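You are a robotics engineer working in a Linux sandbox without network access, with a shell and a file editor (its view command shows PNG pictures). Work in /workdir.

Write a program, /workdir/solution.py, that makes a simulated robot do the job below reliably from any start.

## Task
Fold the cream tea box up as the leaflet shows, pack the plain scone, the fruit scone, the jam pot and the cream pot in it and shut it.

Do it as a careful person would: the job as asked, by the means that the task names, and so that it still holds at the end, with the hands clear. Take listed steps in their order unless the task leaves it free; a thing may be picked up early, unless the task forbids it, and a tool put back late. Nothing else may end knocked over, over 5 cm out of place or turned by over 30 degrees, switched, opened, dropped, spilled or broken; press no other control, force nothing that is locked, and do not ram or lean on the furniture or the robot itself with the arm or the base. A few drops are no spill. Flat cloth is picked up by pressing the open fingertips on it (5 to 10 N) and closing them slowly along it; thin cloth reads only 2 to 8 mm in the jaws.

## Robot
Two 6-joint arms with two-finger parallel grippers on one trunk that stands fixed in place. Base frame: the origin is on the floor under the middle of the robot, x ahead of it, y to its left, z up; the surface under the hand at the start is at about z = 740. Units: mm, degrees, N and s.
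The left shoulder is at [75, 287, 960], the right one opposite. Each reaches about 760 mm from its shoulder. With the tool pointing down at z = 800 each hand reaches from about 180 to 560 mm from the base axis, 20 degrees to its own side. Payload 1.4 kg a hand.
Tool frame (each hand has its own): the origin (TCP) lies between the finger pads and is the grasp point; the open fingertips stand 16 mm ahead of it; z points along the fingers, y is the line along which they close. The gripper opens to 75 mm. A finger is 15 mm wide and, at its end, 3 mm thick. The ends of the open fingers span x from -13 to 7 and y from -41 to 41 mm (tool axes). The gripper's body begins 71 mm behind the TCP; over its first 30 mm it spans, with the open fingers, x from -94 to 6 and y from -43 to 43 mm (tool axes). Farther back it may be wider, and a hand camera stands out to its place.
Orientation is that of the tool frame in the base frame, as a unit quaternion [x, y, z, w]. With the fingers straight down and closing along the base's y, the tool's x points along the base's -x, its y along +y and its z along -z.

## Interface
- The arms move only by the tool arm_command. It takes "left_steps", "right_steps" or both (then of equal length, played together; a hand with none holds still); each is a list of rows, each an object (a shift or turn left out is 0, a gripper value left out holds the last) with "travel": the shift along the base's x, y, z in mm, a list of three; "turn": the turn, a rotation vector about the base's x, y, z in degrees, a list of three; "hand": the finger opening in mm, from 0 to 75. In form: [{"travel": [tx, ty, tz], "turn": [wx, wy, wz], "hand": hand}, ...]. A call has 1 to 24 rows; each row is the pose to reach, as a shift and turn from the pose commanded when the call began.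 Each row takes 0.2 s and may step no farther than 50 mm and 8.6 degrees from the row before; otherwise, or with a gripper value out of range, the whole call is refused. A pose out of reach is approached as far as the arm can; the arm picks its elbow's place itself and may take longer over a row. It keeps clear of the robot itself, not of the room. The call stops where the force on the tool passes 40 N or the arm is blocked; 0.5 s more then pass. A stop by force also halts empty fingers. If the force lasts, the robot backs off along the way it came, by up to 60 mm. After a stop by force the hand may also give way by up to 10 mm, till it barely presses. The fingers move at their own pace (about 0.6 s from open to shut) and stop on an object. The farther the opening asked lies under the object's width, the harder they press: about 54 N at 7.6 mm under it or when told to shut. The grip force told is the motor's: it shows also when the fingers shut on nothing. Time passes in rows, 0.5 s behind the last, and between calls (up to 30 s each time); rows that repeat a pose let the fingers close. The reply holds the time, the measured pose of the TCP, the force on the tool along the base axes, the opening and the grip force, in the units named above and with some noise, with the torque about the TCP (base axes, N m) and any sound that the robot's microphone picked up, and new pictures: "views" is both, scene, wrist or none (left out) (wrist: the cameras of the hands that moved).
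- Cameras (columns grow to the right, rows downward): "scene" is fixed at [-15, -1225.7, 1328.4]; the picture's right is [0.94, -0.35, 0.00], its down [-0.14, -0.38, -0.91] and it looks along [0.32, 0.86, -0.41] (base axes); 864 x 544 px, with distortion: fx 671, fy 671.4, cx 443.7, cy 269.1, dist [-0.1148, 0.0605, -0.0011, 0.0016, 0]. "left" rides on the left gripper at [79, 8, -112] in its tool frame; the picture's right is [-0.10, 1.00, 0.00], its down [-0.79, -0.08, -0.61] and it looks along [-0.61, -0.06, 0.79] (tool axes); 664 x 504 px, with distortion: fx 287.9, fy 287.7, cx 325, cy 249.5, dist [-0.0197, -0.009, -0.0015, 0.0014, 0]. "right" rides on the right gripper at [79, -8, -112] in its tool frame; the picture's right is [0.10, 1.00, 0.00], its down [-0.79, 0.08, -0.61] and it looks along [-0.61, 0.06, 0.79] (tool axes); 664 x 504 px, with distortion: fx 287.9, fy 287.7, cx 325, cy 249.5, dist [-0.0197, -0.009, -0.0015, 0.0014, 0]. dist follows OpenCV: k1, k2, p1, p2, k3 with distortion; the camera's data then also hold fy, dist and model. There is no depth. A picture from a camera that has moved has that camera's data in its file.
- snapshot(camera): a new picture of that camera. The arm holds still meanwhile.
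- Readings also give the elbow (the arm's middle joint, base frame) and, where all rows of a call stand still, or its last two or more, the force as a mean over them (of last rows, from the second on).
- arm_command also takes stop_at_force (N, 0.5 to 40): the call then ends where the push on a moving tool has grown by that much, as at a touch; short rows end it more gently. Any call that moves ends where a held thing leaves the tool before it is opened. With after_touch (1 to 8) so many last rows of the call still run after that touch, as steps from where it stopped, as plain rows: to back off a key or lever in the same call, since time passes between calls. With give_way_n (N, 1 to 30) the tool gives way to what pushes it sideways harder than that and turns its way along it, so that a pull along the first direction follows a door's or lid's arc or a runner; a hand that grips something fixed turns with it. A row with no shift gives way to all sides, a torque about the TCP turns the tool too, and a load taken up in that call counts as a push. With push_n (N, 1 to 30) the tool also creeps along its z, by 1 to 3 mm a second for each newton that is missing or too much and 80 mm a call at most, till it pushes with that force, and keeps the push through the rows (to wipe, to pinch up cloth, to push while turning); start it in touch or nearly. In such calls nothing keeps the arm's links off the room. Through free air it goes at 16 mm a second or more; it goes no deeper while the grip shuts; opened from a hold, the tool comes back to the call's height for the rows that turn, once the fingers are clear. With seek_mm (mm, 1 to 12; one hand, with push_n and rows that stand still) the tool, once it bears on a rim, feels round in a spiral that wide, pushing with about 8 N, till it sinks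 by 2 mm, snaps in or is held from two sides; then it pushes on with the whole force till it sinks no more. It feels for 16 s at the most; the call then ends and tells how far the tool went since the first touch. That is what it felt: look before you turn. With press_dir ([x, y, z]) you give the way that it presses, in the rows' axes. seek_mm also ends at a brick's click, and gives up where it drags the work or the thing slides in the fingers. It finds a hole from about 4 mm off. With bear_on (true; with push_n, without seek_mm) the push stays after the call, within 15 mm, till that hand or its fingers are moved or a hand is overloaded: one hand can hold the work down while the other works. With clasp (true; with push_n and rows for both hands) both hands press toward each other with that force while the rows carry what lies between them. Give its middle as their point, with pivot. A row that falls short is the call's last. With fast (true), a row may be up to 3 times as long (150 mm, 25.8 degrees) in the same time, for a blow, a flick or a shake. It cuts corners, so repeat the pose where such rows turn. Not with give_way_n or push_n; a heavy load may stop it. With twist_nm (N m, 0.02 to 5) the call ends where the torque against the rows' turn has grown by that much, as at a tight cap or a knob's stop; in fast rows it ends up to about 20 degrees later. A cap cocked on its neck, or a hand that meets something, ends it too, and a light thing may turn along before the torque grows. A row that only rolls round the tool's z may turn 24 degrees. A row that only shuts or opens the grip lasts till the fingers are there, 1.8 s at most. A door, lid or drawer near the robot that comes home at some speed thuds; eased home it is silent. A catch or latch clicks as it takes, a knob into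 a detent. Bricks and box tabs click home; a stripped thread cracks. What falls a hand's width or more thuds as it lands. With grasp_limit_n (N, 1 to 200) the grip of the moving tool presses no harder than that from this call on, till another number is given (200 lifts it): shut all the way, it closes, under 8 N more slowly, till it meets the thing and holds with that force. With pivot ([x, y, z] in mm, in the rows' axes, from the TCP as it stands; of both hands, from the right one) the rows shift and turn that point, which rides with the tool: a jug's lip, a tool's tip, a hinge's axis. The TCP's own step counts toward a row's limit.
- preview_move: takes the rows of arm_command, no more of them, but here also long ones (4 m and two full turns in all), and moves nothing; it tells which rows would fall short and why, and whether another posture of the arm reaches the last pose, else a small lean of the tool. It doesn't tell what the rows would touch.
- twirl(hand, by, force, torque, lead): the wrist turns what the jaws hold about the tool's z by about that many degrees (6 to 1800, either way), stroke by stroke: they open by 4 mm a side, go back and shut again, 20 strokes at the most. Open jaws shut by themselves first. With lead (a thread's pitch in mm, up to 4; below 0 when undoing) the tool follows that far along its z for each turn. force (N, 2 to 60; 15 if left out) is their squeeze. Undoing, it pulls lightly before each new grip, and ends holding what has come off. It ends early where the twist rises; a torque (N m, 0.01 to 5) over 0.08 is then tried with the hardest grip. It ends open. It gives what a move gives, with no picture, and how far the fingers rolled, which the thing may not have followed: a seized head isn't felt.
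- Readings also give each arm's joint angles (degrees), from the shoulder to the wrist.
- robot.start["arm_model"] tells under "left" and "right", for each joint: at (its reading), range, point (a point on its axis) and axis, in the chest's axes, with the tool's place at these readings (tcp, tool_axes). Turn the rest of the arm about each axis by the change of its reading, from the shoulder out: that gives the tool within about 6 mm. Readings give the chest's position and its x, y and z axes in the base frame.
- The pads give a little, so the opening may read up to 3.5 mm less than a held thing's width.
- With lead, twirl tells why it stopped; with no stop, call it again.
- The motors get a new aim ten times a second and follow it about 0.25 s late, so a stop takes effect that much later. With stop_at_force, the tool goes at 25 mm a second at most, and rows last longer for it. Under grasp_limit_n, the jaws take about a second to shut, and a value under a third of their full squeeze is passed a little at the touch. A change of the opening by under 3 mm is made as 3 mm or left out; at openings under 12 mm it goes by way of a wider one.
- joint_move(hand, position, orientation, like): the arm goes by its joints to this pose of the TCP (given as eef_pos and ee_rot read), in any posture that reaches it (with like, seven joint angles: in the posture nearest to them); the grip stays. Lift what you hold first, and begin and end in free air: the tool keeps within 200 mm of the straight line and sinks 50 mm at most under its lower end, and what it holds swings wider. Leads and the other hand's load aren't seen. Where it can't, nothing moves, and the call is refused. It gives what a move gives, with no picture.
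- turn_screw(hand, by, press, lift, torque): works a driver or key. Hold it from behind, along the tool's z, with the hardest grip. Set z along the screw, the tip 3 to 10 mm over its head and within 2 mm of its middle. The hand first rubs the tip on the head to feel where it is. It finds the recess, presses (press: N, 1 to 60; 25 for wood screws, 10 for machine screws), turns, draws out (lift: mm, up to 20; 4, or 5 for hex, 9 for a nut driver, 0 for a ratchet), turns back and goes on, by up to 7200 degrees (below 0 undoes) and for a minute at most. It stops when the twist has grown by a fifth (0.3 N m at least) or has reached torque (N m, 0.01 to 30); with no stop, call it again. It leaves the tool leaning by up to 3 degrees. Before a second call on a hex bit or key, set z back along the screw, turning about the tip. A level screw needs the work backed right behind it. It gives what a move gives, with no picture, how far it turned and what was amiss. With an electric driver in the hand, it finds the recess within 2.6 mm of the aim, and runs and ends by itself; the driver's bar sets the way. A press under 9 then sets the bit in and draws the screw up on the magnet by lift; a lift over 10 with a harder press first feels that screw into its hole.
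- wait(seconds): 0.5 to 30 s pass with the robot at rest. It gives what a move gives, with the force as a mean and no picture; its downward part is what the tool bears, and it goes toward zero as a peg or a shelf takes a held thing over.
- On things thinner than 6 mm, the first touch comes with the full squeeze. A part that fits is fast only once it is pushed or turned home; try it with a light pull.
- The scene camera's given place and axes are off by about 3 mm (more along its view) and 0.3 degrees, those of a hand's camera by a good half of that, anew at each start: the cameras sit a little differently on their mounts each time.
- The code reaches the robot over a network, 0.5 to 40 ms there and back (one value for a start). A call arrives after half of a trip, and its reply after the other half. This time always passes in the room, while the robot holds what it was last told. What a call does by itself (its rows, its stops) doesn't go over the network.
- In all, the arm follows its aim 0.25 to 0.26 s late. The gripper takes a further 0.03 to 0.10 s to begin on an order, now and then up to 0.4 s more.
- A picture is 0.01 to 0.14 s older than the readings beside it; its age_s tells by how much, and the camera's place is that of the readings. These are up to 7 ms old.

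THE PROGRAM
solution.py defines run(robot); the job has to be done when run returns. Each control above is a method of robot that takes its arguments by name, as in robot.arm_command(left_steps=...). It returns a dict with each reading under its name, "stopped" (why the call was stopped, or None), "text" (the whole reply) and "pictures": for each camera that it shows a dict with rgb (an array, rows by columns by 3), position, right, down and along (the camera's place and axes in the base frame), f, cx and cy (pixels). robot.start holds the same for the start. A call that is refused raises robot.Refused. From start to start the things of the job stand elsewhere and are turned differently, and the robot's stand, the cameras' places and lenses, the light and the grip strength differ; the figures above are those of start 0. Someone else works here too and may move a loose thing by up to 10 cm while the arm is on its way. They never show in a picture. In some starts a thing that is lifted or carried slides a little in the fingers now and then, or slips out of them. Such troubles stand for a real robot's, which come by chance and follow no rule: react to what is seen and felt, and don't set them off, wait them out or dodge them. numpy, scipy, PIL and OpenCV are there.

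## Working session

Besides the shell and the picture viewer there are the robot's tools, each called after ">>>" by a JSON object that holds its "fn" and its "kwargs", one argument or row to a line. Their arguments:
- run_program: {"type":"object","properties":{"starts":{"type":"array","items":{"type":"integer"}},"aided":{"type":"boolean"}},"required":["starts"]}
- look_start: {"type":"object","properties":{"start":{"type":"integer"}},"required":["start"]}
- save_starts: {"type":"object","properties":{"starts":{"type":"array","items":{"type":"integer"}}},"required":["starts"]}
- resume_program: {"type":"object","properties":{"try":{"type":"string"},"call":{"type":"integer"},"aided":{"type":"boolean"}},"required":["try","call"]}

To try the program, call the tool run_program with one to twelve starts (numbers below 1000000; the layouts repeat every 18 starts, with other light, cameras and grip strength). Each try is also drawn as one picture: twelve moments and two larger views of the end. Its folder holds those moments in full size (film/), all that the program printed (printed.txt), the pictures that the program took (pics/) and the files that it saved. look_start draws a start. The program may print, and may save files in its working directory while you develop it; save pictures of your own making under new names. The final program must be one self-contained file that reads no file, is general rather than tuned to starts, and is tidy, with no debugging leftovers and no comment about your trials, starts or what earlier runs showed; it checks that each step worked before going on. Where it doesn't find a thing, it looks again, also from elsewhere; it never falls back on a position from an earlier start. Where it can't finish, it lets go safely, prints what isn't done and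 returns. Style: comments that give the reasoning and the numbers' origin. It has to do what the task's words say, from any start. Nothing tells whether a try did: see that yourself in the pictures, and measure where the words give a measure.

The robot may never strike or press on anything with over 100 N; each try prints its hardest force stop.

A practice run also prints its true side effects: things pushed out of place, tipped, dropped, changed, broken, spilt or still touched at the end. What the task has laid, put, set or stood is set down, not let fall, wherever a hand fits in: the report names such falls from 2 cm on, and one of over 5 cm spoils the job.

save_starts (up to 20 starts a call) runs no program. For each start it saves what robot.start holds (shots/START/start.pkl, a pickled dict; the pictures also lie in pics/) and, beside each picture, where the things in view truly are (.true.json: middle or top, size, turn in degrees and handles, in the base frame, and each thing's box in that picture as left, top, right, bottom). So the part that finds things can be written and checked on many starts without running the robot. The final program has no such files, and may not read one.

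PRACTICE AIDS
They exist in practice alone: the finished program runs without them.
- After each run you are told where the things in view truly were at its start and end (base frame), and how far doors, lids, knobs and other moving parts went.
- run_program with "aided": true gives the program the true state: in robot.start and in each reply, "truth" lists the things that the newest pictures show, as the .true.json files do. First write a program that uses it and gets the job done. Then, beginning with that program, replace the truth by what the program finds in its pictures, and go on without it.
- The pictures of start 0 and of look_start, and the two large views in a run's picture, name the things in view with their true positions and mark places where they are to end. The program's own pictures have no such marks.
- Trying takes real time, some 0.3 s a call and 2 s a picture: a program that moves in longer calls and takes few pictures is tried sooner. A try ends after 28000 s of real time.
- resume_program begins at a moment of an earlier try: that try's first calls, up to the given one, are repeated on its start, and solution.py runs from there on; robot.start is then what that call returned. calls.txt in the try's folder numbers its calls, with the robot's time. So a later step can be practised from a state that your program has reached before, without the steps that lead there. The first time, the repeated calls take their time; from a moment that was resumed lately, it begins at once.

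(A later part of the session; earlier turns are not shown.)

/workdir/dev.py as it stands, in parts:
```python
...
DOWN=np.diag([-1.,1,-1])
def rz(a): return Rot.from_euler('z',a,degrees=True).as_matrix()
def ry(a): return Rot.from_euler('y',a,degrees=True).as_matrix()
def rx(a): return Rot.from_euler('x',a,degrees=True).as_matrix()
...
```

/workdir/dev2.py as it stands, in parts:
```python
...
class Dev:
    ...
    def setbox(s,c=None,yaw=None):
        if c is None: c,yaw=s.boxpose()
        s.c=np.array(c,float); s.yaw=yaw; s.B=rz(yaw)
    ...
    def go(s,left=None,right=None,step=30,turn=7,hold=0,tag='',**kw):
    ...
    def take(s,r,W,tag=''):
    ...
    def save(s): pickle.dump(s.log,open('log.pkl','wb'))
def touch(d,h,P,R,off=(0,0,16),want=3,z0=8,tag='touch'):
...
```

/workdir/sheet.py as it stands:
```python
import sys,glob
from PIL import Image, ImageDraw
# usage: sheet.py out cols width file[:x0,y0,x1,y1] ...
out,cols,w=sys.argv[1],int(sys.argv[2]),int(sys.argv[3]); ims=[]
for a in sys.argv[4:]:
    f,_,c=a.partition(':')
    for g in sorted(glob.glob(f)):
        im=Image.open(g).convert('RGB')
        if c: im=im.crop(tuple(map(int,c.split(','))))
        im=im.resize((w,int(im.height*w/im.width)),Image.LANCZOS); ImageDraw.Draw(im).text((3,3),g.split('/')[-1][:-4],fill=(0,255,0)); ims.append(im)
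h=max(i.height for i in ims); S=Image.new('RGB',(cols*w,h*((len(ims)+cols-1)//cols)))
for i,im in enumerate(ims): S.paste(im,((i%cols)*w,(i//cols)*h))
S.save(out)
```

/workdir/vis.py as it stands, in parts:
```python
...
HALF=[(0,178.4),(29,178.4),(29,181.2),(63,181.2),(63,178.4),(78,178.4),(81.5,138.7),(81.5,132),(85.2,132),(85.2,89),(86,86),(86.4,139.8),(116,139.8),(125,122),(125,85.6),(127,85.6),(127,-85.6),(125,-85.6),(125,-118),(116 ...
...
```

>>> {"fn": "run_program", "kwargs": {
  "starts": [0],
  "aided": true
}}

```text
start 0: the program ran to its end; ended at 36 s after 21 calls; force stops 0; side effects: tea carton is still touched; picture: runs/006_start0/film.png
truly, at the start (base frame, mm): cream tea box middle [443.0, 8.0, 741.0], turned 176.0 degrees; plain scone middle [447.0, 347.0, 760.0], turned 157.0 degrees; cream tea box inside top [442.0, 6.0, 743.0], turned 176.0 degrees; fruit scone middle [530.0, 312.0, 760.0], turned -163.0 degrees; jam pot middle [465.0, -460.0, 760.0], turned 110.0 degrees; cream pot middle [380.0, -490.0, 759.0], turned 110.0 degrees; cream tea box right back ear middle [330.0, -95.0, 741.0], turned to 0.0 degrees (shut 90.0, open 0.0); cream tea box right lid wing middle [333.0, -205.0, 741.0], turned to 0.0 degrees (shut 90.0, open 0.0); cream tea box right front ear middle [344.0, 127.0, 741.0], turned to -0.0 degrees (shut 90.0, open 0.0); cream tea box right side middle [337.0, 15.0, 741.0], turned to 0.0 degrees (shut 90.0, open 0.0); cream tea box lid middle [429.0, -208.0, 741.0], turned to 0.0 degrees (shut 90.0, open 0.0); cream tea box back wall middle [436.0, -103.0, 741.0], turned to -0.0 degrees (shut 90.0, open 0.0); cream tea box front wall middle [450.0, 118.0, 741.0], turned to -0.0 degrees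 (shut 90.0, open 0.0); cream tea box wall top middle [451.0, 143.0, 741.0], turned to 0.0 degrees (shut 90.0, open 0.0); cream tea box lid flap middle [423.0, -309.0, 741.0], turned to 0.0 degrees (shut 90.0, open 0.0); cream tea box inner wall middle [453.0, 168.0, 741.0], turned to 0.0 degrees (shut 90.0, open 0.0)
truly, at the end (base frame, mm): cream tea box middle [443.0, 6.0, 741.0], turned 176.0 degrees; plain scone middle [447.0, 347.0, 760.0], turned 157.0 degrees; cream tea box inside top [443.0, 4.0, 743.0], turned 176.0 degrees; fruit scone middle [530.0, 312.0, 760.0], turned -163.0 degrees; jam pot middle [465.0, -460.0, 760.0], turned 110.0 degrees; cream pot middle [380.0, -490.0, 759.0], turned 110.0 degrees; cream tea box front wall middle [450.0, 117.0, 741.0], turned to 0.0 degrees (shut 90.0, open 0.0); cream tea box wall top middle [452.0, 141.0, 742.0], turned to -0.0 degrees (shut 90.0, open 0.0); cream tea box right side middle [338.0, 13.0, 741.0], turned to 0.0 degrees (shut 90.0, open 0.0); cream tea box right back ear middle [331.0, -97.0, 741.0], turned to 0.0 degrees (shut 90.0, open 0.0); cream tea box right front ear middle [345.0, 125.0, 742.0], turned to 0.0 degrees (shut 90.0, open 0.0); cream tea box inner wall middle [453.0, 166.0, 742.0], turned to -0.0 degrees (shut 90.0, open 0.0); cream tea box left front ear middle [556.0, 112.0, 742.0], turned to 0.0 degrees (shut 90.0, open 0.0); cream tea box left side middle [549.0, -1.0, 742.0], turned to 0.0 degrees (shut 90.0, open 0.0); cream tea box back wall middle [436.0, -105.0, 741.0], turned to 0.0 degrees (shut 90.0, open 0.0); cream tea box right lid wing middle [334.0, -207.0, 741.0], turned to 0.0 degrees (shut 90.0, open 0.0)
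truly, parts that move: cream tea box right back ear turns from 90 (shut) to 0 (open) degrees: 0 at the start, 0 to 0 on the way, 0 at the end; cream tea box right lid wing turns from 90 (shut) to 0 (open) degrees: 0 at the start, 0 to 0 on the way, 0 at the end; cream tea box right front ear turns from 90 (shut) to 0 (open) degrees: -0 at the start, -0 to -0 on the way, 0 at the end; cream tea box right side turns from 90 (shut) to 0 (open) degrees: 0 at the start, 0 to 0 on the way, 0 at the end; cream tea box lid turns from 90 (shut) to 0 (open) degrees: 0 at the start, 0 to 0 on the way, 0 at the end; cream tea box back wall turns from 90 (shut) to 0 (open) degrees: -0 at the start, -0 to -0 on the way, 0 at the end; cream tea box front wall turns from 90 (shut) to 0 (open) degrees: -0 at the start, -0 to -0 on the way, 0 at the end; cream tea box wall top turns from 90 (shut) to 0 (open) degrees: 0 at the start, 0 to 0 on the way, -0 at the end
1  t=3.4 | L tip[-21.1  51.2  60.8] lag[ 1.2 -1.2 -0.8] 0.4d F[-4.6  0.5  0. ] w0.0 | R tip[-140.1  -60.4   60.6] lag[ 0.1  0.4 -0.6] 0.3d F[1.1 1.2 0.5] w0.0
      box[443.   8.] z741 -3.4 tilt0 
2 touch t=4.8 | L tip[-20.6  50.4   8.5] lag[ 0.7 -0.4 -0.5] 0.4d F[-0.5 -0.1  1.6] w0.0
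3 touch t=6.3 | L tip[-21.6  48.5   0. ] lag[ 1.5  1.4 -4.9] 0.8d F[-4.   4.4 12.1] w0.0
      box[443.   7.] z741 -3.4 tilt0 
4 touch t=7.5 | L tip[-21.5  48.5  -0.1] lag[ 1.4  1.4 -6. ] 1.0d F[-3.6  5.4 12.7] w0.0
5 touch t=8.8 | R tip[-137.6  -50.2    7.9] lag[-0.5  0.2  0. ] 0.3d F[-0.  -1.5  1.4] w0.0
6 touch t=10.2 | R tip[-137.9  -49.9   -1.2] lag[-0.2 -0.1 -0.8] 0.2d F[-0.4  0.3  0.6] w0.0
7 touch t=11.3 | R tip[-137.7  -50.5   -2.2] lag[-0.3  0.5 -1.8] 0.2d F[-2.1 -0.4  6.8] w0.0
8  t=12.9 | R tip[-135.9  -51.5   -2.5] lag[4.7 1.4 0.5] 1.2d F[-6.  -1.   9.3] w0.0
9  t=14.2 | R tip[-135.7  -51.7   -2.5] lag[7.2 1.5 0.4] 1.9d F[-6.4 -1.2 10. ] w0.0
10  t=15.6 | R tip[-135.6  -51.6   -2.6] lag[9.9 1.4 0.5] 2.6d F[-7.9 -1.2 13.4] w0.0
11  t=16.9 | R tip[-135.3  -51.9   -2.8] lag[12.5  1.6  0.6] 3.2d F[-10.1  -1.3  16.1] w0.0
12  t=17.7 | R tip[-135.3  -51.9   -2.8] lag[12.5  1.6  0.6] 3.2d F[-11.5  -2.1  15.6] w0.0
13  t=19.1 | R tip[-134.9  -51.8   -2.4] lag[12.1  1.5  3.1] 3.3d F[-8.5 -0.4  9.6] w0.0
14  t=20.5 | R tip[-123.8  -50.4    3.4] lag[2.5 0.3 1.6] 1.0d F[ 0.6  1.1 -1.7] w0.0
      box[443.   6.] z741 -3.4 tilt0 
15  t=21.8 | R tip[-119.9  -49.4    9.1] lag[ 0.7 -0.6  0.9] 0.5d F[ 0.   1.2 -0.8] w0.0
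16  t=23.6 | R tip[-111.6  -49.9   17.6] lag[-0.5 -0.1  0.5] 0.1d F[ 0.9  1.1 -2.4] w0.0
17  t=25.5 | R tip[-99.9 -50.3  22.7] lag[-0.1  0.3  0.4] 0.3d F[-1.   0.1  0.4] w0.0
18  t=27.1 | R tip[-90.9 -50.1  26.6] lag[-1.1  0.1 -0.6] 0.3d F[-1.2 -0.7  0.2] w0.0
19  t=27.9 | R tip[-90.9 -50.1  26.6] lag[-1.1  0.1 -0.6] 0.3d F[-1.2 -0.4  0.4] w0.0
20  t=30.3 | R tip[-139.9  -49.1   38.7] lag[-0.1 -0.8  1.3] 0.2d F[ 2.3  2.7 -2. ] w0.0
21 wait t=35.8 | L tip[-20.8  47.5   0. ] lag[ 0.6  2.3 -6. ] 1.2d F[-1.6  3.6 11. ] w0.0
```

```bash
cd /workdir; cat > solution.py <<'E'
import os,sys
def run(robot):
    sys.path.insert(0,'/workdir')
    import numpy as np
    from dev2 import Dev,DOWN,rx,ry,rz,touch
    d=Dev(robot); d.setbox((443,8,740),-3.6); T=d.tip
    RL=rx(-30)@ry(-15)@DOWN
    RR=rx(5)@ry(-6)@rz(90)@DOWN; off=(0,37.5,16)
    d.go(left=T((-20,65,60),RL)+(0,),right=T((-140,-60,60),RR,off)+(75,))
    touch(d,'left',(-20,65,-5),RL,want=12)
    z0=touch(d,'right',(-134,-60,-2),RR,off,want=1)
    for x in (-128,-125,-122):
        d.go(right=T((x,-60,z0),RR,off),step=3,hold=2)
    d.go(right=T((x,-60,z0),RR,off),views='both')
    for x,z in ((-122,3),(-121,7),(-119,12),(-112,20),(-100,25),(-88,28)):
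        d.go(right=T((x,-60,z+z0),RR,off),step=3,hold=2)
    d.go(right=T((x,-60,28+z0),RR,off),views='both')
    d.go(right=T((-130,-60,30),RR,off),step=6,views='both')
    d.take(robot.wait(seconds=5),['left'],'wait')
    for z in (28,):
      for x in (-80,-70,-60):
        d.go(right=T((x,-60,z+z0),RR,off),step=6,hold=2)
        d.go(right=T((-120,-60,z+z0),RR,off),step=6,hold=2)
    d.take(robot.wait(seconds=20),['left'],'wait')
    d.save()
E
```

```text
(no output)
```

>>> {"fn": "run_program", "kwargs": {
  "starts": [0],
  "aided": true
}}

```text
start 0: the program ran to its end; ended at 74 s after 29 calls; force stops 0; side effects: tea carton is still touched; picture: runs/007_start0/film.png
truly, at the start (base frame, mm): cream tea box middle [443.0, 8.0, 741.0], turned 176.0 degrees; plain scone middle [447.0, 347.0, 760.0], turned 157.0 degrees; cream tea box inside top [442.0, 6.0, 743.0], turned 176.0 degrees; fruit scone middle [530.0, 312.0, 760.0], turned -163.0 degrees; jam pot middle [465.0, -460.0, 760.0], turned 110.0 degrees; cream pot middle [380.0, -490.0, 759.0], turned 110.0 degrees; cream tea box right back ear middle [330.0, -95.0, 741.0], turned to 0.0 degrees (shut 90.0, open 0.0); cream tea box right lid wing middle [333.0, -205.0, 741.0], turned to 0.0 degrees (shut 90.0, open 0.0); cream tea box right front ear middle [344.0, 127.0, 741.0], turned to -0.0 degrees (shut 90.0, open 0.0); cream tea box right side middle [337.0, 15.0, 741.0], turned to 0.0 degrees (shut 90.0, open 0.0); cream tea box lid middle [429.0, -208.0, 741.0], turned to 0.0 degrees (shut 90.0, open 0.0); cream tea box back wall middle [436.0, -103.0, 741.0], turned to -0.0 degrees (shut 90.0, open 0.0); cream tea box front wall middle [450.0, 118.0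, 741.0], turned to -0.0 degrees (shut 90.0, open 0.0); cream tea box wall top middle [451.0, 143.0, 741.0], turned to 0.0 degrees (shut 90.0, open 0.0); cream tea box lid flap middle [423.0, -309.0, 741.0], turned to 0.0 degrees (shut 90.0, open 0.0); cream tea box inner wall middle [453.0, 168.0, 741.0], turned to 0.0 degrees (shut 90.0, open 0.0)
truly, at the end (base frame, mm): cream tea box middle [445.0, 1.0, 741.0], turned 176.0 degrees; plain scone middle [447.0, 347.0, 760.0], turned 157.0 degrees; cream tea box inside top [445.0, -1.0, 743.0], turned 176.0 degrees; fruit scone middle [530.0, 312.0, 760.0], turned -163.0 degrees; jam pot middle [465.0, -460.0, 760.0], turned 110.0 degrees; cream pot middle [380.0, -490.0, 759.0], turned 110.0 degrees; cream tea box front wall middle [453.0, 111.0, 742.0], turned to 0.0 degrees (shut 90.0, open 0.0); cream tea box wall top middle [454.0, 136.0, 742.0], turned to -0.0 degrees (shut 90.0, open 0.0); cream tea box right side middle [340.0, 8.0, 742.0], turned to 0.1 degrees (shut 90.0, open 0.0); cream tea box right back ear middle [333.0, -102.0, 742.0], turned to 0.0 degrees (shut 90.0, open 0.0); cream tea box right front ear middle [347.0, 120.0, 742.0], turned to 0.0 degrees (shut 90.0, open 0.0); cream tea box inner wall middle [456.0, 161.0, 742.0], turned to -0.0 degrees (shut 90.0, open 0.0); cream tea box back wall middle [438.0, -110.0, 741.0], turned to 0.0 degrees (shut 90.0, open 0.0); cream tea box left front ear middle [558.0, 107.0, 742.0], turned to 0.0 degrees (shut 90.0, open 0.0); cream tea box left side middle [551.0, -6.0, 742.0], turned to 0.1 degrees (shut 90.0, open 0.0); cream tea box right lid wing middle [336.0, -212.0, 742.0], turned to 0.0 degrees (shut 90.0, open 0.0)
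truly, parts that move: cream tea box right back ear turns from 90 (shut) to 0 (open) degrees: 0 at the start, 0 to 0 on the way, 0 at the end; cream tea box right lid wing turns from 90 (shut) to 0 (open) degrees: 0 at the start, 0 to 0 on the way, 0 at the end; cream tea box right front ear turns from 90 (shut) to 0 (open) degrees: -0 at the start, -0 to -0 on the way, 0 at the end; cream tea box right side turns from 90 (shut) to 0 (open) degrees: 0 at the start, 0 to 0.2 on the way, 0.1 at the end; cream tea box lid turns from 90 (shut) to 0 (open) degrees: 0 at the start, 0 to 0 on the way, 0 at the end; cream tea box back wall turns from 90 (shut) to 0 (open) degrees: -0 at the start, -0 to -0 on the way, 0 at the end; cream tea box front wall turns from 90 (shut) to 0 (open) degrees: -0 at the start, -0 to -0 on the way, 0 at the end; cream tea box wall top turns from 90 (shut) to 0 (open) degrees: 0 at the start, 0 to 0 on the way, -0 at the end
 -4.9] 1.6d F[-3.1  2.6  8.8] w0.0
      box[444.   5.] z741 -4.0 tilt0 
4 touch t=7.3 | L tip[-19.3  60.9  -0.2] lag[-0.9  3.8 -7.6] 2.0d F[-2.6  4.2 10.7] w0.0
      box[444.   4.] z741 -4.0 tilt0 
5 touch t=8.4 | L tip[-19.   59.8  -0.8] lag[-1.3  4.7 -9.1] 2.5d F[-4.7  5.2 14. ] w0.0
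      box[445.   3.] z741 -4.0 tilt0 
6 touch t=9.8 | R tip[-97.1 -60.8  12.5] lag[ 0.5  0.4 -0.5] 0.5d F[-0.7 -1.  -0.5] w75.1
7 touch t=11.1 | R tip[-96.6 -60.1   2.4] lag[-0.1 -0.4 -0.5] 0.4d F[-1.3 -1.1  0.8] w75.1
8 touch t=12.3 | R tip[-96.2 -60.    0.7] lag[-0.4 -0.4 -0.8] 0.4d F[-0.6 -0.   0.5] w75.1
9 touch t=13.4 | R tip[-96.5 -60.4  -0.1] lag[-0.1 -0.1 -2. ] 0.4d F[-1.2 -1.5  5.2] w75.1
10  t=15.0 | R tip[-91.1 -60.2   1. ] lag[ 0.4 -0.2 -0.2] 0.3d F[-1.9 -1.8  1.1] w75.1
      box[445.   2.] z741 -4.0 tilt0 
11  t=16.4 | R tip[-87.4 -59.7   0.6] lag[-0.3 -0.7  0.3] 0.3d F[-1.8 -1.9 -0.3] w75.1
12  t=17.7 | R tip[-86.  -60.1   0.8] lag[ 1.3 -0.3 -0. ] 0.5d F[-1.1 -1.8  0.7] w75.1
13  t=18.5 | R tip[-86.  -60.1   0.8] lag[ 1.3 -0.3 -0. ] 0.5d F[-1.8 -0.9  0.6] w75.1
14  t=19.9 | R tip[-86.2 -60.3   2.6] lag[ 1.4 -0.1  1.2] 0.5d F[-0.2  0.3 -1.2] w75.1
15  t=21.2 | R tip[-84.5 -60.1   6. ] lag[ 0.7 -0.3  1.8] 0.4d F[-0.3  0.1 -0.8] w75.1
16  t=22.6 | R tip[-82.7 -59.7  11.5] lag[ 1.  -0.7  1.3] 0.3d F[-1.  -0.8  0.1] w75.1
17  t=24.3 | R tip[-75.9 -59.7  18.8] lag[ 1.2 -0.7  2.1] 0.4d F[-1.2  0.8 -1.4] w75.1
18  t=26.3 | R tip[-63.  -60.9  25.8] lag[0.4 0.5 0.1] 0.4d F[-1.6 -1.5  1. ] w75.1
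19  t=28.2 | R tip[-50.2 -59.5  29.3] lag[-0.4 -1.  -0.4] 0.5d F[-2.4 -1.4  0.4] w75.1
20  t=29.0 | R tip[-50.2 -59.5  29.3] lag[-0.4 -1.  -0.4] 0.5d F[-1.1 -1.4  0.7] w75.1
21  t=31.2 | R tip[-93.1 -59.8  33.5] lag[ 0.3 -0.6  0.4] 0.3d F[ 1.6  2.2 -1.1] w75.1
22 wait t=36.8 | L tip[-18.2  58.7  -0.6] lag[-2.   5.8 -9.2] 2.7d F[-2.8  3.7 12.2] w0.0
23  t=39.5 | R tip[-42.9 -59.6  28.5] lag[ 0.2 -0.8  0.4] 0.3d F[-1.3  0.2  0.1] w75.1
24  t=41.9 | R tip[-84.3 -60.8  28. ] lag[1.5 0.4 0.9] 0.3d F[ 1.2  1.4 -1. ] w75.1
25  t=44.6 | R tip[-32.1 -60.4  28.8] lag[-0.6 -0.1  0.1] 0.5d F[-1.2 -0.8  0. ] w75.1
      box[445.   1.] z741 -3.4 tilt0 
26  t=47.4 | R tip[-83.7 -60.4  27.9] lag[0.9 0.1 0.9] 0.2d F[1.6 1.8 0. ] w75.1
27  t=50.6 | R tip[-22.1 -60.4  29.1] lag[-0.6  0.  -0.3] 0.3d F[-2.4 -2.2  0.6] w75.1
28  t=53.6 | R tip[-83.6 -59.9  28.3] lag[ 0.8 -0.4  0.5] 0.2d F[ 1.6  0.2 -1.1] w75.1
29 wait t=74.1 | L tip[-18.1  57.9  -0.8] lag[-2.2  6.6 -9. ] 2.9d F[-2.1  2.4 10.8] w0.0
```

```bash
cd /workdir; ls runs/007_start0/pics | grep png | tr '\n' ' '; python3 sheet.py /tmp/a.png 2 800 'runs/007_start0/pics/01*_right.png' 'runs/007_start0/pics/01*_scene.png:330,130,630,360'
```

```text
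000_left.png 000_right.png 000_scene.png 016_right.png 016_scene.png 024_right.png 024_scene.png 025_right.png 025_scene.png 
```

View /tmp/a.png

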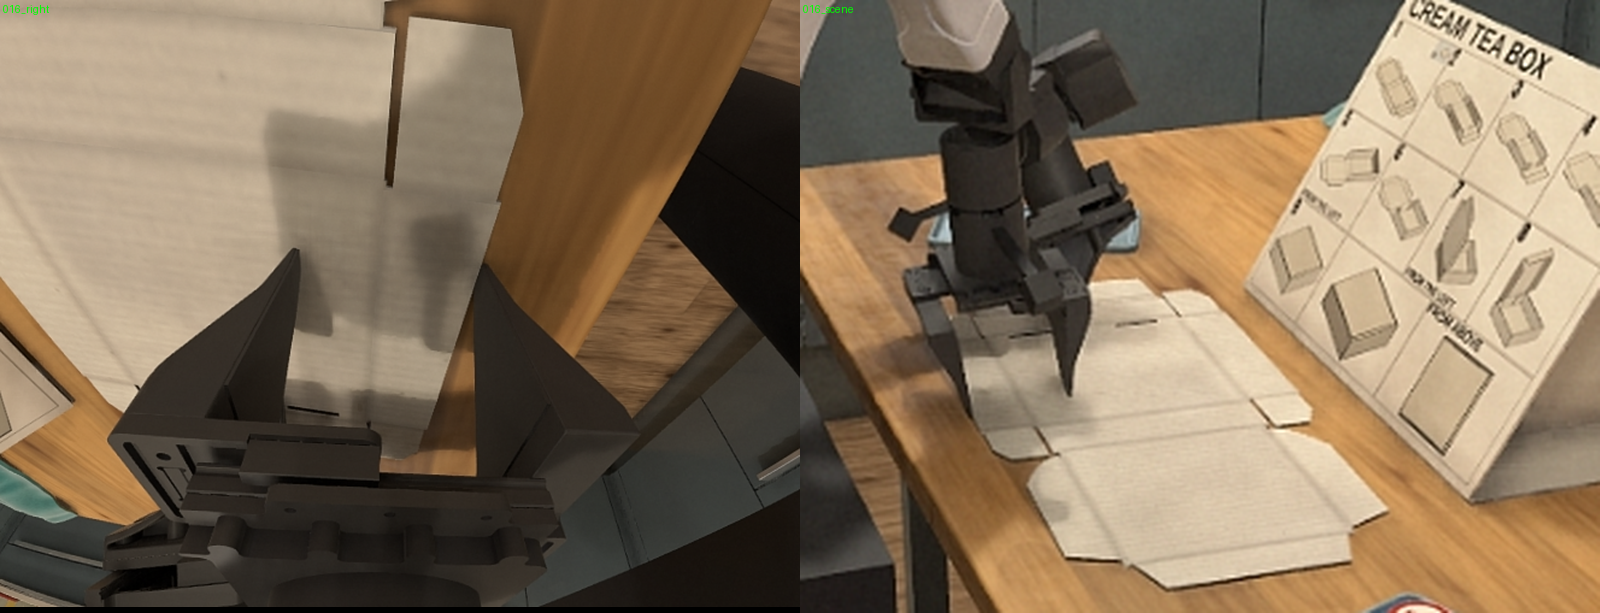

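```bash
cd /workdir; cat > solution.py <<'E'
import os,sys
def run(robot):
    sys.path.insert(0,'/workdir')
    import numpy as np
    from dev2 import Dev,DOWN,rx,ry,rz,touch
    d=Dev(robot); d.setbox((443,8,740),-3.6); T=d.tip
    RL=rx(-12)@ry(-8)@DOWN
    RR=rx(5)@ry(-6)@rz(90)@DOWN; off=(0,37.5,16)
    d.go(left=T((-20,75,60),RL)+(0,),right=T((-140,-70,60),RR,off)+(75,))
    touch(d,'left',(-20,75,-3),RL,want=10)
    z0=touch(d,'right',(-131,-70,-2),RR,off,want=1)
    for x in (-122,-119,-116):
        d.go(right=T((x,-70,z0),RR,off),step=3,hold=2)
    for x,z in ((-116,3),(-116,7),(-115,12),(-110,20),(-100,25),(-86,28)):
        d.go(right=T((x,-70,z+z0),RR,off),step=3,hold=2)
    d.go(right=T((x,-70,28+z0),RR,off),views='both')
    d.go(right=T((-130,-70,28),RR,off),step=6,views='both')
    d.take(robot.wait(seconds=5),['left'],'wait')
    for z in (28,):
      for x in (-74,-62):
        d.go(right=T((x,-70,z+z0),RR,off),step=6,hold=2)
        d.go(right=T((-120,-70,z+z0),RR,off),step=6,hold=2)
    d.take(robot.wait(seconds=20),['left'],'wait')
    d.save()
E
```

```text
(no output)
```

>>> {"fn": "run_program", "kwargs": {
  "starts": [0],
  "aided": true
}}

```text
start 0: the program ran to its end; ended at 68 s after 26 calls; force stops 0; side effects: tea carton is still touched; picture: runs/008_start0/film.png
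truly, at the start (base frame, mm): cream tea box middle [443.0, 8.0, 741.0], turned 176.0 degrees; plain scone middle [447.0, 347.0, 760.0], turned 157.0 degrees; cream tea box inside top [442.0, 6.0, 743.0], turned 176.0 degrees; fruit scone middle [530.0, 312.0, 760.0], turned -163.0 degrees; jam pot middle [465.0, -460.0, 760.0], turned 110.0 degrees; cream pot middle [380.0, -490.0, 759.0], turned 110.0 degrees; cream tea box right back ear middle [330.0, -95.0, 741.0], turned to 0.0 degrees (shut 90.0, open 0.0); cream tea box right lid wing middle [333.0, -205.0, 741.0], turned to 0.0 degrees (shut 90.0, open 0.0); cream tea box right front ear middle [344.0, 127.0, 741.0], turned to -0.0 degrees (shut 90.0, open 0.0); cream tea box right side middle [337.0, 15.0, 741.0], turned to 0.0 degrees (shut 90.0, open 0.0); cream tea box lid middle [429.0, -208.0, 741.0], turned to 0.0 degrees (shut 90.0, open 0.0); cream tea box back wall middle [436.0, -103.0, 741.0], turned to -0.0 degrees (shut 90.0, open 0.0); cream tea box front wall middle [450.0, 118.0, 741.0], turned to -0.0 degrees (shut 90.0, open 0.0); cream tea box wall top middle [451.0, 143.0, 741.0], turned to 0.0 degrees (shut 90.0, open 0.0); cream tea box lid flap middle [423.0, -309.0, 741.0], turned to 0.0 degrees (shut 90.0, open 0.0); cream tea box inner wall middle [453.0, 168.0, 741.0], turned to 0.0 degrees (shut 90.0, open 0.0)
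truly, at the end (base frame, mm): cream tea box middle [443.0, 7.0, 741.0], turned 177.0 degrees; plain scone middle [447.0, 347.0, 760.0], turned 157.0 degrees; cream tea box inside top [443.0, 5.0, 743.0], turned 177.0 degrees; fruit scone middle [530.0, 312.0, 760.0], turned -163.0 degrees; jam pot middle [465.0, -460.0, 760.0], turned 110.0 degrees; cream pot middle [380.0, -490.0, 759.0], turned 110.0 degrees; cream tea box front wall middle [450.0, 118.0, 741.0], turned to 0.0 degrees (shut 90.0, open 0.0); cream tea box right back ear middle [332.0, -97.0, 742.0], turned to -0.0 degrees (shut 90.0, open 0.0); cream tea box wall top middle [451.0, 142.0, 742.0], turned to -0.0 degrees (shut 90.0, open 0.0); cream tea box right side middle [338.0, 13.0, 742.0], turned to 0.6 degrees (shut 90.0, open 0.0); cream tea box inner wall middle [452.0, 167.0, 742.0], turned to -0.0 degrees (shut 90.0, open 0.0); cream tea box right front ear middle [344.0, 126.0, 742.0], turned to 0.0 degrees (shut 90.0, open 0.0); cream tea box back wall middle [437.0, -104.0, 741.0], turned to 0.0 degrees (shut 90.0, open 0.0); cream tea box left front ear middle [555.0, 114.0, 741.0], turned to 0.0 degrees (shut 90.0, open 0.0); cream tea box left side middle [549.0, 1.0, 742.0], turned to 0.0 degrees (shut 90.0, open 0.0); cream tea box right lid wing middle [335.0, -206.0, 741.0], turned to 0.0 degrees (shut 90.0, open 0.0)
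truly, parts that move: cream tea box right back ear turns from 90 (shut) to 0 (open) degrees: 0 at the start, 0 to 0 on the way, -0 at the end; cream tea box right lid wing turns from 90 (shut) to 0 (open) degrees: 0 at the start, 0 to 0 on the way, 0 at the end; cream tea box right front ear turns from 90 (shut) to 0 (open) degrees: -0 at the start, -0 to -0 on the way, 0 at the end; cream tea box right side turns from 90 (shut) to 0 (open) degrees: 0 at the start, 0 to 0.7 on the way, 0.6 at the end; cream tea box lid turns from 90 (shut) to 0 (open) degrees: 0 at the start, 0 to 0 on the way, 0 at the end; cream tea box back wall turns from 90 (shut) to 0 (open) degrees: -0 at the start, -0 to -0 on the way, 0 at the end; cream tea box front wall turns from 90 (shut) to 0 (open) degrees: -0 at the start, -0 to -0 on the way, 0 at the end; cream tea box wall top turns from 90 (shut) to 0 (open) degrees: 0 at the start, 0 to 0 on the way, -0 at the end
1  t=3.2 | L tip[-21.3  76.6  60.2] lag[ 1.3 -1.6 -0.2] 0.3d F[-4.9  0.7 -0.2] w0.0 | R tip[-102.1  -71.1   64.8] lag[-0.5  0.8 -0.9] 0.3d F[ 0.  -0.6  1. ] w75.1
      box[443.   8.] z741 -3.4 tilt0 
2 touch t=4.6 | L tip[-21.3  76.    7.8] lag[ 1.3 -1.   0.2] 0.2d F[ 0.4 -0.5  0.8] w0.0
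3 touch t=5.9 | L tip[-21.   75.2   0.4] lag[ 1.  -0.2 -3.4] 0.3d F[-0.7  0.5  7.1] w0.0
4 touch t=7.1 | L tip[-21.3  74.8   0. ] lag[ 1.2  0.2 -5.6] 0.5d F[-0.3  1.3  9.2] w0.0
5 touch t=8.2 | L tip[-21.5  74.6  -0.4] lag[ 1.3  0.3 -6.5] 0.7d F[-1.8  2.9 12.4] w0.0
6 touch t=9.6 | R tip[-93.4 -71.   12.9] lag[-0.3  0.6 -1. ] 0.3d F[-0.8  0.4  0.5] w75.1
7 touch t=10.9 | R tip[-93.1 -71.1   2.5] lag[-0.6  0.7 -0.6] 0.3d F[0.3 0.6 0.5] w75.1
8 touch t=12.1 | R tip[-93.1 -71.1   0.3] lag[-0.6  0.7 -0.3] 0.3d F[-0.4  0.8  1.6] w75.1
9 touch t=13.2 | R tip[-93.3 -71.   -0. ] lag[-0.4  0.6 -2. ] 0.3d F[0.7 0.3 3.6] w74.9
10  t=15.0 | R tip[-88.4 -71.8   0.1] lag[ 3.5  1.4 -0.9] 0.7d F[-1.7 -1.5  0.6] w75.1
11  t=16.3 | R tip[-87.8 -72.   -0.8] lag[ 5.7  1.6 -0. ] 1.5d F[-3.4 -1.3  2.6] w75.1
12  t=17.7 | R tip[-87.5 -72.3  -1.2] lag[8.3 1.9 0.3] 1.9d F[-4.1 -1.2  3.2] w75.1
13  t=19.1 | R tip[-87.  -72.1   0.1] lag[7.8 1.7 2. ] 1.9d F[-1.  -0.3 -0.4] w75.1
      box[443.   8.] z741 -3.4 tilt0 RS=1
14  t=20.4 | R tip[-82.2 -70.5   5.3] lag[3.2 0.1 0.8] 0.9d F[ 0.2  1.  -0.7] w75.1
15  t=21.7 | R tip[-78.7 -69.3  10. ] lag[ 0.9 -0.9  1.2] 0.6d F[-0.4 -0.1 -0.4] w75.1
16  t=23.5 | R tip[-74.2 -69.3  18. ] lag[ 1.4 -0.9  1.2] 0.6d F[-0.4  0.1 -0.6] w75.1
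      box[443.   7.] z741 -3.4 tilt0 RS=1
17  t=25.3 | R tip[-62.7 -69.2  23.8] lag[-0.1 -1.   0.4] 0.5d F[-2.  -0.9  0.9] w75.1
18  t=27.2 | R tip[-49.3 -70.5  26.9] lag[0.5 0.2 0.2] 0.3d F[-2.1 -0.7  0.7] w75.1
19  t=28.0 | R tip[-49.3 -70.5  26.9] lag[0.5 0.2 0.2] 0.3d F[-0.7 -1.2  0.1] w75.1
20  t=30.2 | R tip[-93.3 -70.3  30.8] lag[0.5 0.  1.1] 0.2d F[ 1.3  1.  -0.8] w75.1
21 wait t=35.7 | L tip[-20.9  74.2  -0.5] lag[ 0.8  0.6 -6.3] 0.8d F[-1.1  1.8 11.9] w0.0
22  t=38.7 | R tip[-36.6 -70.   28. ] lag[-0.1 -0.4 -0.8] 0.3d F[-0.9 -0.5  0.9] w75.1
23  t=41.3 | R tip[-83.1 -70.4  25.8] lag[0.4 0.1 1.4] 0.3d F[ 1.6  1.2 -0.6] w75.1
24  t=44.2 | R tip[-24.5 -70.1  28.1] lag[-0.1 -0.2 -0.8] 0.4d F[-1.4 -1.2  1.6] w75.1
25  t=47.2 | R tip[-83.8 -70.8  26.2] lag[1.  0.5 1. ] 0.3d F[2.2 2.1 0. ] w75.1
26 wait t=67.8 | L tip[-20.9  73.9  -0.5] lag[ 0.8  0.9 -6.3] 0.9d F[-0.5  2.3 12.1] w0.0
```

```bash
cd /workdir; cat > solution.py <<'E'
import os,sys
def run(robot):
    sys.path.insert(0,'/workdir')
    import numpy as np
    from dev2 import Dev,DOWN,rx,ry,rz,touch
    d=Dev(robot); d.setbox((445,8,740),-3.6); T=d.tip
    R=lambda a: ry(a)@rz(90)@DOWN
    off=lambda w:(0,-w/2-1.5,16)
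    d.go(left=T((-20,250,160),DOWN)+(0,),right=T((-66,-20,60),R(-2.5),off(66))+(66,))
    z0=touch(d,'right',(-66,-20,-2),R(-2.5),off(66),want=10)
    d.take(robot.arm_command(right_steps=[{'hand':0}]*3,grasp_limit_n=6,views='wrist'),['right'],'pinch')
    w=d.a['right'].w; x=-66-(66-w)/2
    for a in (2,6,10,15,20,25):
        d.go(right=T((x,-20,z0),R(a),off(w)),turn=2,hold=2,tag='tilt')
    d.go(right=T((x,-20,z0),R(a),off(w)),views='both')
    d.take(robot.arm_command(right_steps=[{'hand':75}]*3,views='wrist'),['right'],'open')
    d.take(robot.wait(seconds=10),['right'],'wait')
    d.save()
E
```

```text
(no output)
```

>>> {"fn": "run_program", "kwargs": {
  "starts": [0],
  "aided": true
}}

```text
start 0: the program ran to its end; ended at 37 s after 15 calls; force stops 0; side effects: tea carton is still touched; picture: runs/009_start0/film.png
truly, at the start (base frame, mm): cream tea box middle [443.0, 8.0, 741.0], turned 176.0 degrees; plain scone middle [447.0, 347.0, 760.0], turned 157.0 degrees; cream tea box inside top [442.0, 6.0, 743.0], turned 176.0 degrees; fruit scone middle [530.0, 312.0, 760.0], turned -163.0 degrees; jam pot middle [465.0, -460.0, 760.0], turned 110.0 degrees; cream pot middle [380.0, -490.0, 759.0], turned 110.0 degrees; cream tea box right back ear middle [330.0, -95.0, 741.0], turned to 0.0 degrees (shut 90.0, open 0.0); cream tea box right lid wing middle [333.0, -205.0, 741.0], turned to 0.0 degrees (shut 90.0, open 0.0); cream tea box right front ear middle [344.0, 127.0, 741.0], turned to -0.0 degrees (shut 90.0, open 0.0); cream tea box right side middle [337.0, 15.0, 741.0], turned to 0.0 degrees (shut 90.0, open 0.0); cream tea box lid middle [429.0, -208.0, 741.0], turned to 0.0 degrees (shut 90.0, open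 0.0); cream tea box back wall middle [436.0, -103.0, 741.0], turned to -0.0 degrees (shut 90.0, open 0.0); cream tea box front wall middle [450.0, 118.0, 741.0], turned to -0.0 degrees (shut 90.0, open 0.0); cream tea box wall top middle [451.0, 143.0, 741.0], turned to 0.0 degrees (shut 90.0, open 0.0); cream tea box lid flap middle [423.0, -309.0, 741.0], turned to 0.0 degrees (shut 90.0, open 0.0); cream tea box inner wall middle [453.0, 168.0, 741.0], turned to 0.0 degrees (shut 90.0, open 0.0)
truly, at the end (base frame, mm): cream tea box middle [437.0, 7.0, 741.0], turned 177.0 degrees; plain scone middle [447.0, 347.0, 760.0], turned 157.0 degrees; cream tea box inside top [437.0, 5.0, 743.0], turned 177.0 degrees; fruit scone middle [530.0, 312.0, 760.0], turned -163.0 degrees; jam pot middle [465.0, -460.0, 760.0], turned 110.0 degrees; cream pot middle [380.0, -490.0, 759.0], turned 110.0 degrees; cream tea box right side middle [332.0, 11.0, 742.0], turned to 0.2 degrees (shut 90.0, open 0.0); cream tea box right back ear middle [327.0, -99.0, 742.0], turned to 0.3 degrees (shut 90.0, open 0.0); cream tea box right front ear middle [337.0, 124.0, 742.0], turned to 0.2 degrees (shut 90.0, open 0.0); cream tea box back wall middle [432.0, -104.0, 741.0], turned to 0.1 degrees (shut 90.0, open 0.0); cream tea box front wall middle [442.0, 117.0, 742.0], turned to 0.1 degrees (shut 90.0, open 0.0); cream tea box wall top middle [443.0, 142.0, 742.0], turned to -0.0 degrees (shut 90.0, open 0.0); scone tray middle [488.0, 329.0, 745.0], turned -113.0 degrees; cream tea box inner wall middle [444.0, 167.0, 742.0], turned to -0.0 degrees (shut 90.0, open 0.0); cream tea box right lid wing middle [332.0, -208.0, 742.0], turned to 0.1 degrees (shut 90.0, open 0.0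); cream tea box left side middle [543.0, 2.0, 742.0], turned to 0.1 degrees (shut 90.0, open 0.0)
truly, parts that move: cream tea box right back ear turns from 90 (shut) to 0 (open) degrees: 0 at the start, 0 to 0.3 on the way, 0.3 at the end; cream tea box right lid wing turns from 90 (shut) to 0 (open) degrees: 0 at the start, 0 to 0.1 on the way, 0.1 at the end; cream tea box right front ear turns from 90 (shut) to 0 (open) degrees: -0 at the start, -0 to 0.2 on the way, 0.2 at the end; cream tea box right side turns from 90 (shut) to 0 (open) degrees: 0 at the start, 0 to 10.7 on the way, 0.2 at the end; cream tea box lid turns from 90 (shut) to 0 (open) degrees: 0 at the start, 0 to 0 on the way, 0 at the end; cream tea box back wall turns from 90 (shut) to 0 (open) degrees: -0 at the start, -0 to 0.1 on the way, 0.1 at the end; cream tea box front wall turns from 90 (shut) to 0 (open) degrees: -0 at the start, -0 to 0.1 on the way, 0.1 at the end; cream tea box wall top turns from 90 (shut) to 0 (open) degrees: 0 at the start, 0 to 0 on the way, -0 at the end
1  t=3.3 | L tip[-21.3 251.1 160.8] lag[ 1.4 -1.1 -0.7] 0.2d F[-6.4 -0.3 -1.9] w0.0 | R tip[-100.6  -20.5   58.8] lag[ 0.1  0.5 -0.3] 0.4d F[-2.1 -3.8  0.6] w66.1
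      box[443.   8.] z741 -3.4 tilt0 
2 touch t=4.7 | R tip[-101.2  -19.6    6.5] lag[ 0.7 -0.4 -0.1] 0.3d F[-0.2 -0.3  1.3] w66.1
3 touch t=6.0 | R tip[-100.9  -19.3   -2.7] lag[ 0.3 -0.7 -0.8] 0.3d F[0.4 0.5 0.6] w66.1
4 touch t=7.2 | R tip[-100.9  -19.4   -3.4] lag[ 0.3 -0.6 -2.1] 0.3d F[ 0.1 -0.3  3.6] w66.1
5 touch t=8.3 | R tip[-101.1  -19.9   -4.5] lag[ 0.6 -0.1 -6.1] 0.3d F[-0.2  0.1 11.5] w65.9
6 pinch t=14.3 | R tip[-102.   -21.3   -4.8] lag[ 1.6  1.1 -5.7] 0.6d F[-1.9  2.2 11.5] w50.9
      box[444.   8.] z741 -3.4 tilt0 
7 tilt t=15.9 | R tip[-102.   -20.8   -2.2] lag[ 1.6  0.6 -5.7] 0.8d F[-3.7 -0.1  9. ] w50.8
      box[444.   8.] z741 -3.4 tilt0 RS=6
8 tilt t=17.4 | R tip[-102.   -21.1   -0.5] lag[ 1.8  0.9 -5.7] 0.6d F[-4.1 -1.7  9.4] w50.6
      box[444.   8.] z741 -3.4 tilt0 RS=11
9 tilt t=19.2 | R tip[-99.5 -20.9   0.3] lag[-0.5  0.9 -4.6] 0.5d F[-2.9 -3.3  7.9] w33.7
      box[440.   8.] z741 -3.4 tilt0 
10 tilt t=20.9 | R tip[-97.  -20.6  -0.3] lag[-2.4  0.6 -1.8] 0.8d F[-3.4 -3.2  3.2] w9.2
      box[434.   9.] z741 -2.3 tilt0 
11 tilt t=22.4 | R tip[-98.5 -19.8   0.9] lag[-0.3 -0.2 -0.7] 0.5d F[-0.4 -1.  -0.4] w0.0
      box[433.  10.] z741 -2.3 tilt0 
12 tilt t=24.0 | R tip[-97.7 -20.    3.1] lag[-0.2  0.  -0.7] 0.5d F[-2.9 -3.3  0.2] w0.0
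13  t=24.8 | R tip[-97.7 -20.    3.1] lag[-0.2  0.  -0.7] 0.5d F[-2.1 -1.   0.2] w0.0
14 open t=26.5 | R tip[-114.9  -21.3   15.9] lag[ 15.9   1.2 -13. ] 4.2d F[-0.9  5.1 10.3] w74.2
      box[437.   7.] z741 -2.3 tilt0 
15 wait t=37.1 | R tip[-114.8  -21.4   15.9] lag[ 15.8   1.4 -13. ] 4.2d F[-0.5  4.1 10.2] w74.3
```

```bash
cd /workdir
cat > solution.py <<'E'
import os,sys
def run(robot):
    sys.path.insert(0,'/workdir')
    import numpy as np
    from dev2 import Dev,DOWN,rx,ry,rz,touch
    d=Dev(robot); d.setbox((443,8,740),-3.6); T=d.tip
    RL=rx(-8)@DOWN; RR=rx(8)@DOWN
    d.go(left=T((0,60,40),RL)+(0,),right=T((0,-220,40),RR)+(0,))
    zl=touch(d,'left',(0,60,0),RL,want=4); zr=touch(d,'right',(0,-220,-1),RR,want=4)
    d.setbox((345,40,740),0)
    d.go(left=T((0,60,zl),RL),right=T((0,-220,zr),RR),step=8,hold=2,tag='drag')
    d.go(left=T((0,60,30),RL),right=T((0,-220,40),RR),views='scene')
    d.setbox()
    RL=rx(-15)@ry(5)@DOWN
    R=lambda a: rx(10)@ry(-a)@rz(90)@DOWN
    d.go(left=T((-20,70,20),RL),right=T((-150,-65,40),R(30)))
    touch(d,'left',(-20,70,-3),RL,want=8)
    d.go(right=[T((-150,-65,-15),R(40)),T((-115,-65,-12),R(40))],hold=2,views='both')
    d.save()
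E
```

```text
(no output)
```

>>> {"fn": "run_program", "kwargs": {
  "starts": [0],
  "aided": true
}}

```text
start 0: the program ran to its end; ended at 26 s after 17 calls; force stops 0; side effects: tea carton is still touched; picture: runs/010_start0/film.png
truly, at the start (base frame, mm): cream tea box middle [443.0, 8.0, 741.0], turned 176.0 degrees; plain scone middle [447.0, 347.0, 760.0], turned 157.0 degrees; cream tea box inside top [442.0, 6.0, 743.0], turned 176.0 degrees; fruit scone middle [530.0, 312.0, 760.0], turned -163.0 degrees; jam pot middle [465.0, -460.0, 760.0], turned 110.0 degrees; cream pot middle [380.0, -490.0, 759.0], turned 110.0 degrees; cream tea box right back ear middle [330.0, -95.0, 741.0], turned to 0.0 degrees (shut 90.0, open 0.0); cream tea box right lid wing middle [333.0, -205.0, 741.0], turned to 0.0 degrees (shut 90.0, open 0.0); cream tea box right front ear middle [344.0, 127.0, 741.0], turned to -0.0 degrees (shut 90.0, open 0.0); cream tea box right side middle [337.0, 15.0, 741.0], turned to 0.0 degrees (shut 90.0, open 0.0); cream tea box lid middle [429.0, -208.0, 741.0], turned to 0.0 degrees (shut 90.0, open 0.0); cream tea box back wall middle [436.0, -103.0, 741.0], turned to -0.0 degrees (shut 90.0, open 0.0); cream tea box front wall middle [450.0, 118.0, 741.0], turned to -0.0 degrees (shut 90.0, open 0.0); cream tea box wall top middle [451.0, 143.0, 741.0], turned to 0.0 degrees (shut 90.0, open 0.0); cream tea box lid flap middle [423.0, -309.0, 741.0], turned to 0.0 degrees (shut 90.0, open 0.0); cream tea box inner wall middle [453.0, 168.0, 741.0], turned to 0.0 degrees (shut 90.0, open 0.0)
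truly, at the end (base frame, mm): cream tea box middle [380.0, 30.0, 741.0], turned 178.0 degrees; plain scone middle [447.0, 347.0, 760.0], turned 157.0 degrees; cream tea box inside top [380.0, 29.0, 743.0], turned 178.0 degrees; fruit scone middle [530.0, 312.0, 760.0], turned -163.0 degrees; jam pot middle [465.0, -460.0, 760.0], turned 110.0 degrees; cream pot middle [380.0, -490.0, 759.0], turned 110.0 degrees; cream tea box front wall middle [384.0, 141.0, 742.0], turned to 0.1 degrees (shut 90.0, open 0.0); cream tea box right back ear middle [271.0, -76.0, 742.0], turned to 0.0 degrees (shut 90.0, open 0.0); cream tea box wall top middle [384.0, 166.0, 742.0], turned to -0.0 degrees (shut 90.0, open 0.0); cream tea box inner wall middle [385.0, 191.0, 742.0], turned to -0.0 degrees (shut 90.0, open 0.0); cream tea box right front ear middle [278.0, 146.0, 742.0], turned to 0.0 degrees (shut 90.0, open 0.0); cream tea box right side middle [275.0, 34.0, 742.0], turned to 0.1 degrees (shut 90.0, open 0.0); cream tea box left front ear middle [489.0, 140.0, 742.0], turned to 0.0 degrees (shut 90.0, open 0.0); cream tea box right lid wing middle [277.0, -186.0, 742.0], turned to 0.2 degrees (shut 90.0, open 0.0); cream tea box left side middle [486.0, 27.0, 742.0], turned to 0.2 degrees (shut 90.0, open 0.0); cream tea box back wall middle [377.0, -80.0, 741.0], turned to 0.0 degrees (shut 90.0, open 0.0)
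truly, parts that move: cream tea box right back ear turns from 90 (shut) to 0 (open) degrees: 0 at the start, 0 to 0 on the way, 0 at the end; cream tea box right lid wing turns from 90 (shut) to 0 (open) degrees: 0 at the start, 0 to 0.2 on the way, 0.2 at the end; cream tea box right front ear turns from 90 (shut) to 0 (open) degrees: -0 at the start, -0 to -0 on the way, 0 at the end; cream tea box right side turns from 90 (shut) to 0 (open) degrees: 0 at the start, 0 to 0.1 on the way, 0.1 at the end; cream tea box lid turns from 90 (shut) to 0 (open) degrees: 0 at the start, 0 to 0 on the way, 0 at the end; cream tea box back wall turns from 90 (shut) to 0 (open) degrees: -0 at the start, -0 to -0 on the way, 0 at the end; cream tea box front wall turns from 90 (shut) to 0 (open) degrees: -0 at the start, -0 to 0.1 on the way, 0.1 at the end; cream tea box wall top turns from 90 (shut) to 0 (open) degrees: 0 at the start, 0 to 0 on the way, -0 at the end
1  t=2.9 | L tip[-0.  60.1 40.4] lag[ 0.1 -0.  -0.4] 0.4d F[-6.3  1.6 -0.4] w0.0 | R tip[   0.5 -221.4   39.7] lag[-0.6  1.4  0.3] 0.3d F[-3.7 -0.4  0.7] w0.0
      box[443.   8.] z741 -3.4 tilt0 
2 touch t=4.3 | L tip[-0.2 60.3  8.5] lag[ 0.3 -0.3 -0.5] 0.4d F[-2.8  0.7  1.1] w0.0
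      box[443.   8.] z741 -3.5 tilt0 
3 touch t=5.7 | L tip[-0.4 60.2  0.3] lag[ 0.5 -0.1 -0.3] 0.4d F[-2.   1.4  0.6] w0.0
4 touch t=6.8 | L tip[-0.4 60.4  0. ] lag[ 0.5 -0.3 -2. ] 0.4d F[-0.7  0.2  1.7] w0.0
5 touch t=8.0 | L tip[-0.5 60.6 -0.4] lag[ 0.6 -0.5 -3.6] 0.5d F[-0.2 -0.2  4.6] w0.0
6 touch t=9.3 | R tip[   0.4 -221.     8.8] lag[-0.4  1.  -0.8] 0.2d F[-0.6  1.2  1.5] w0.0
      box[443.   8.] z741 -3.4 tilt0 
7 touch t=10.7 | R tip[   0.5 -220.9   -0.8] lag[-0.6  0.9 -0.2] 0.4d F[-4.5 -1.   1.8] w0.0
8 touch t=11.8 | R tip[   0.5 -220.6   -1.9] lag[-0.5  0.6 -1.1] 0.2d F[1.5 0.2 3. ] w0.0
9 touch t=13.0 | R tip[   0.3 -220.2   -2.3] lag[-0.3  0.2 -2.7] 0.2d F[ 2.1 -0.1  6.4] w0.0
10 drag t=16.9 | L tip[23.5 49.5  0.7] lag[-22.7  10.3  -4.4] 5.6d F[ 5.  -0.3  8.9] w0.0 | R tip[  22.3 -223.1   -2.3] lag[-21.1   3.   -2.5] 4.8d F[ 4.8 -2.2 13.8] w0.0
      box[383.  30.] z741 -1.7 tilt0 
11  t=17.8 | L tip[ 0.4 59.8 29.6] lag[-0.4  0.2  0.4] 0.2d F[ 2.4 -0.9 -2.2] w0.0 | R tip[   0.4 -222.1   39.2] lag[-0.4  2.   0.8] 0.6d F[ 1.2  0.3 -1.8] w0.0
      box[380.  30.] z742 -1.7 tilt0 
12  t=20.9 | L tip[-22.8  69.4  22. ] lag[ 3.   0.8 -2.1] 1.6d F[-1.5  0.8  1. ] w0.0 | R tip[-131.5  -88.3   38.8] lag[0. 0. 0.] 0.0d F[-0.2 -0.8  0.3] w0.0
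      ["right hand out of reach, approached as far as the arm can: row 12 (row 12: the arm would meet the robot's body; short by 4.0 mm and 2.0 degrees)"]
13 touch t=22.0 | L tip[-23.4  70.1  10.5] lag[ 3.6  0.1 -2.5] 1.6d F[-0.3  0.1  0.9] w0.0
14 touch t=23.4 | L tip[-23.5  69.7   1.1] lag[ 3.7  0.5 -4.1] 1.5d F[0.5 0.3 5.6] w0.0
      box[380.  30.] z741 -1.7 tilt0 
15 touch t=24.6 | L tip[-24.1  68.5   0.4] lag[ 4.2  1.5 -5.7] 0.9d F[-0.4  1.3  7.4] w0.0
16 touch t=25.7 | L tip[-24.2  68.5   0.5] lag[ 4.3  1.5 -7. ] 0.9d F[-0.3  1.   8.5] w0.0
17  t=26.5 | R tip[-131.4  -88.2   38.9] lag[0. 0. 0.] 0.0d F[ 0.5 -0.4 -0.2] w0.0
      ["right hand out of reach, approached as far as the arm can: row 1 (row 1: the arm would meet the robot's body; short by 23.0 mm and 7.0 degrees)"]
```

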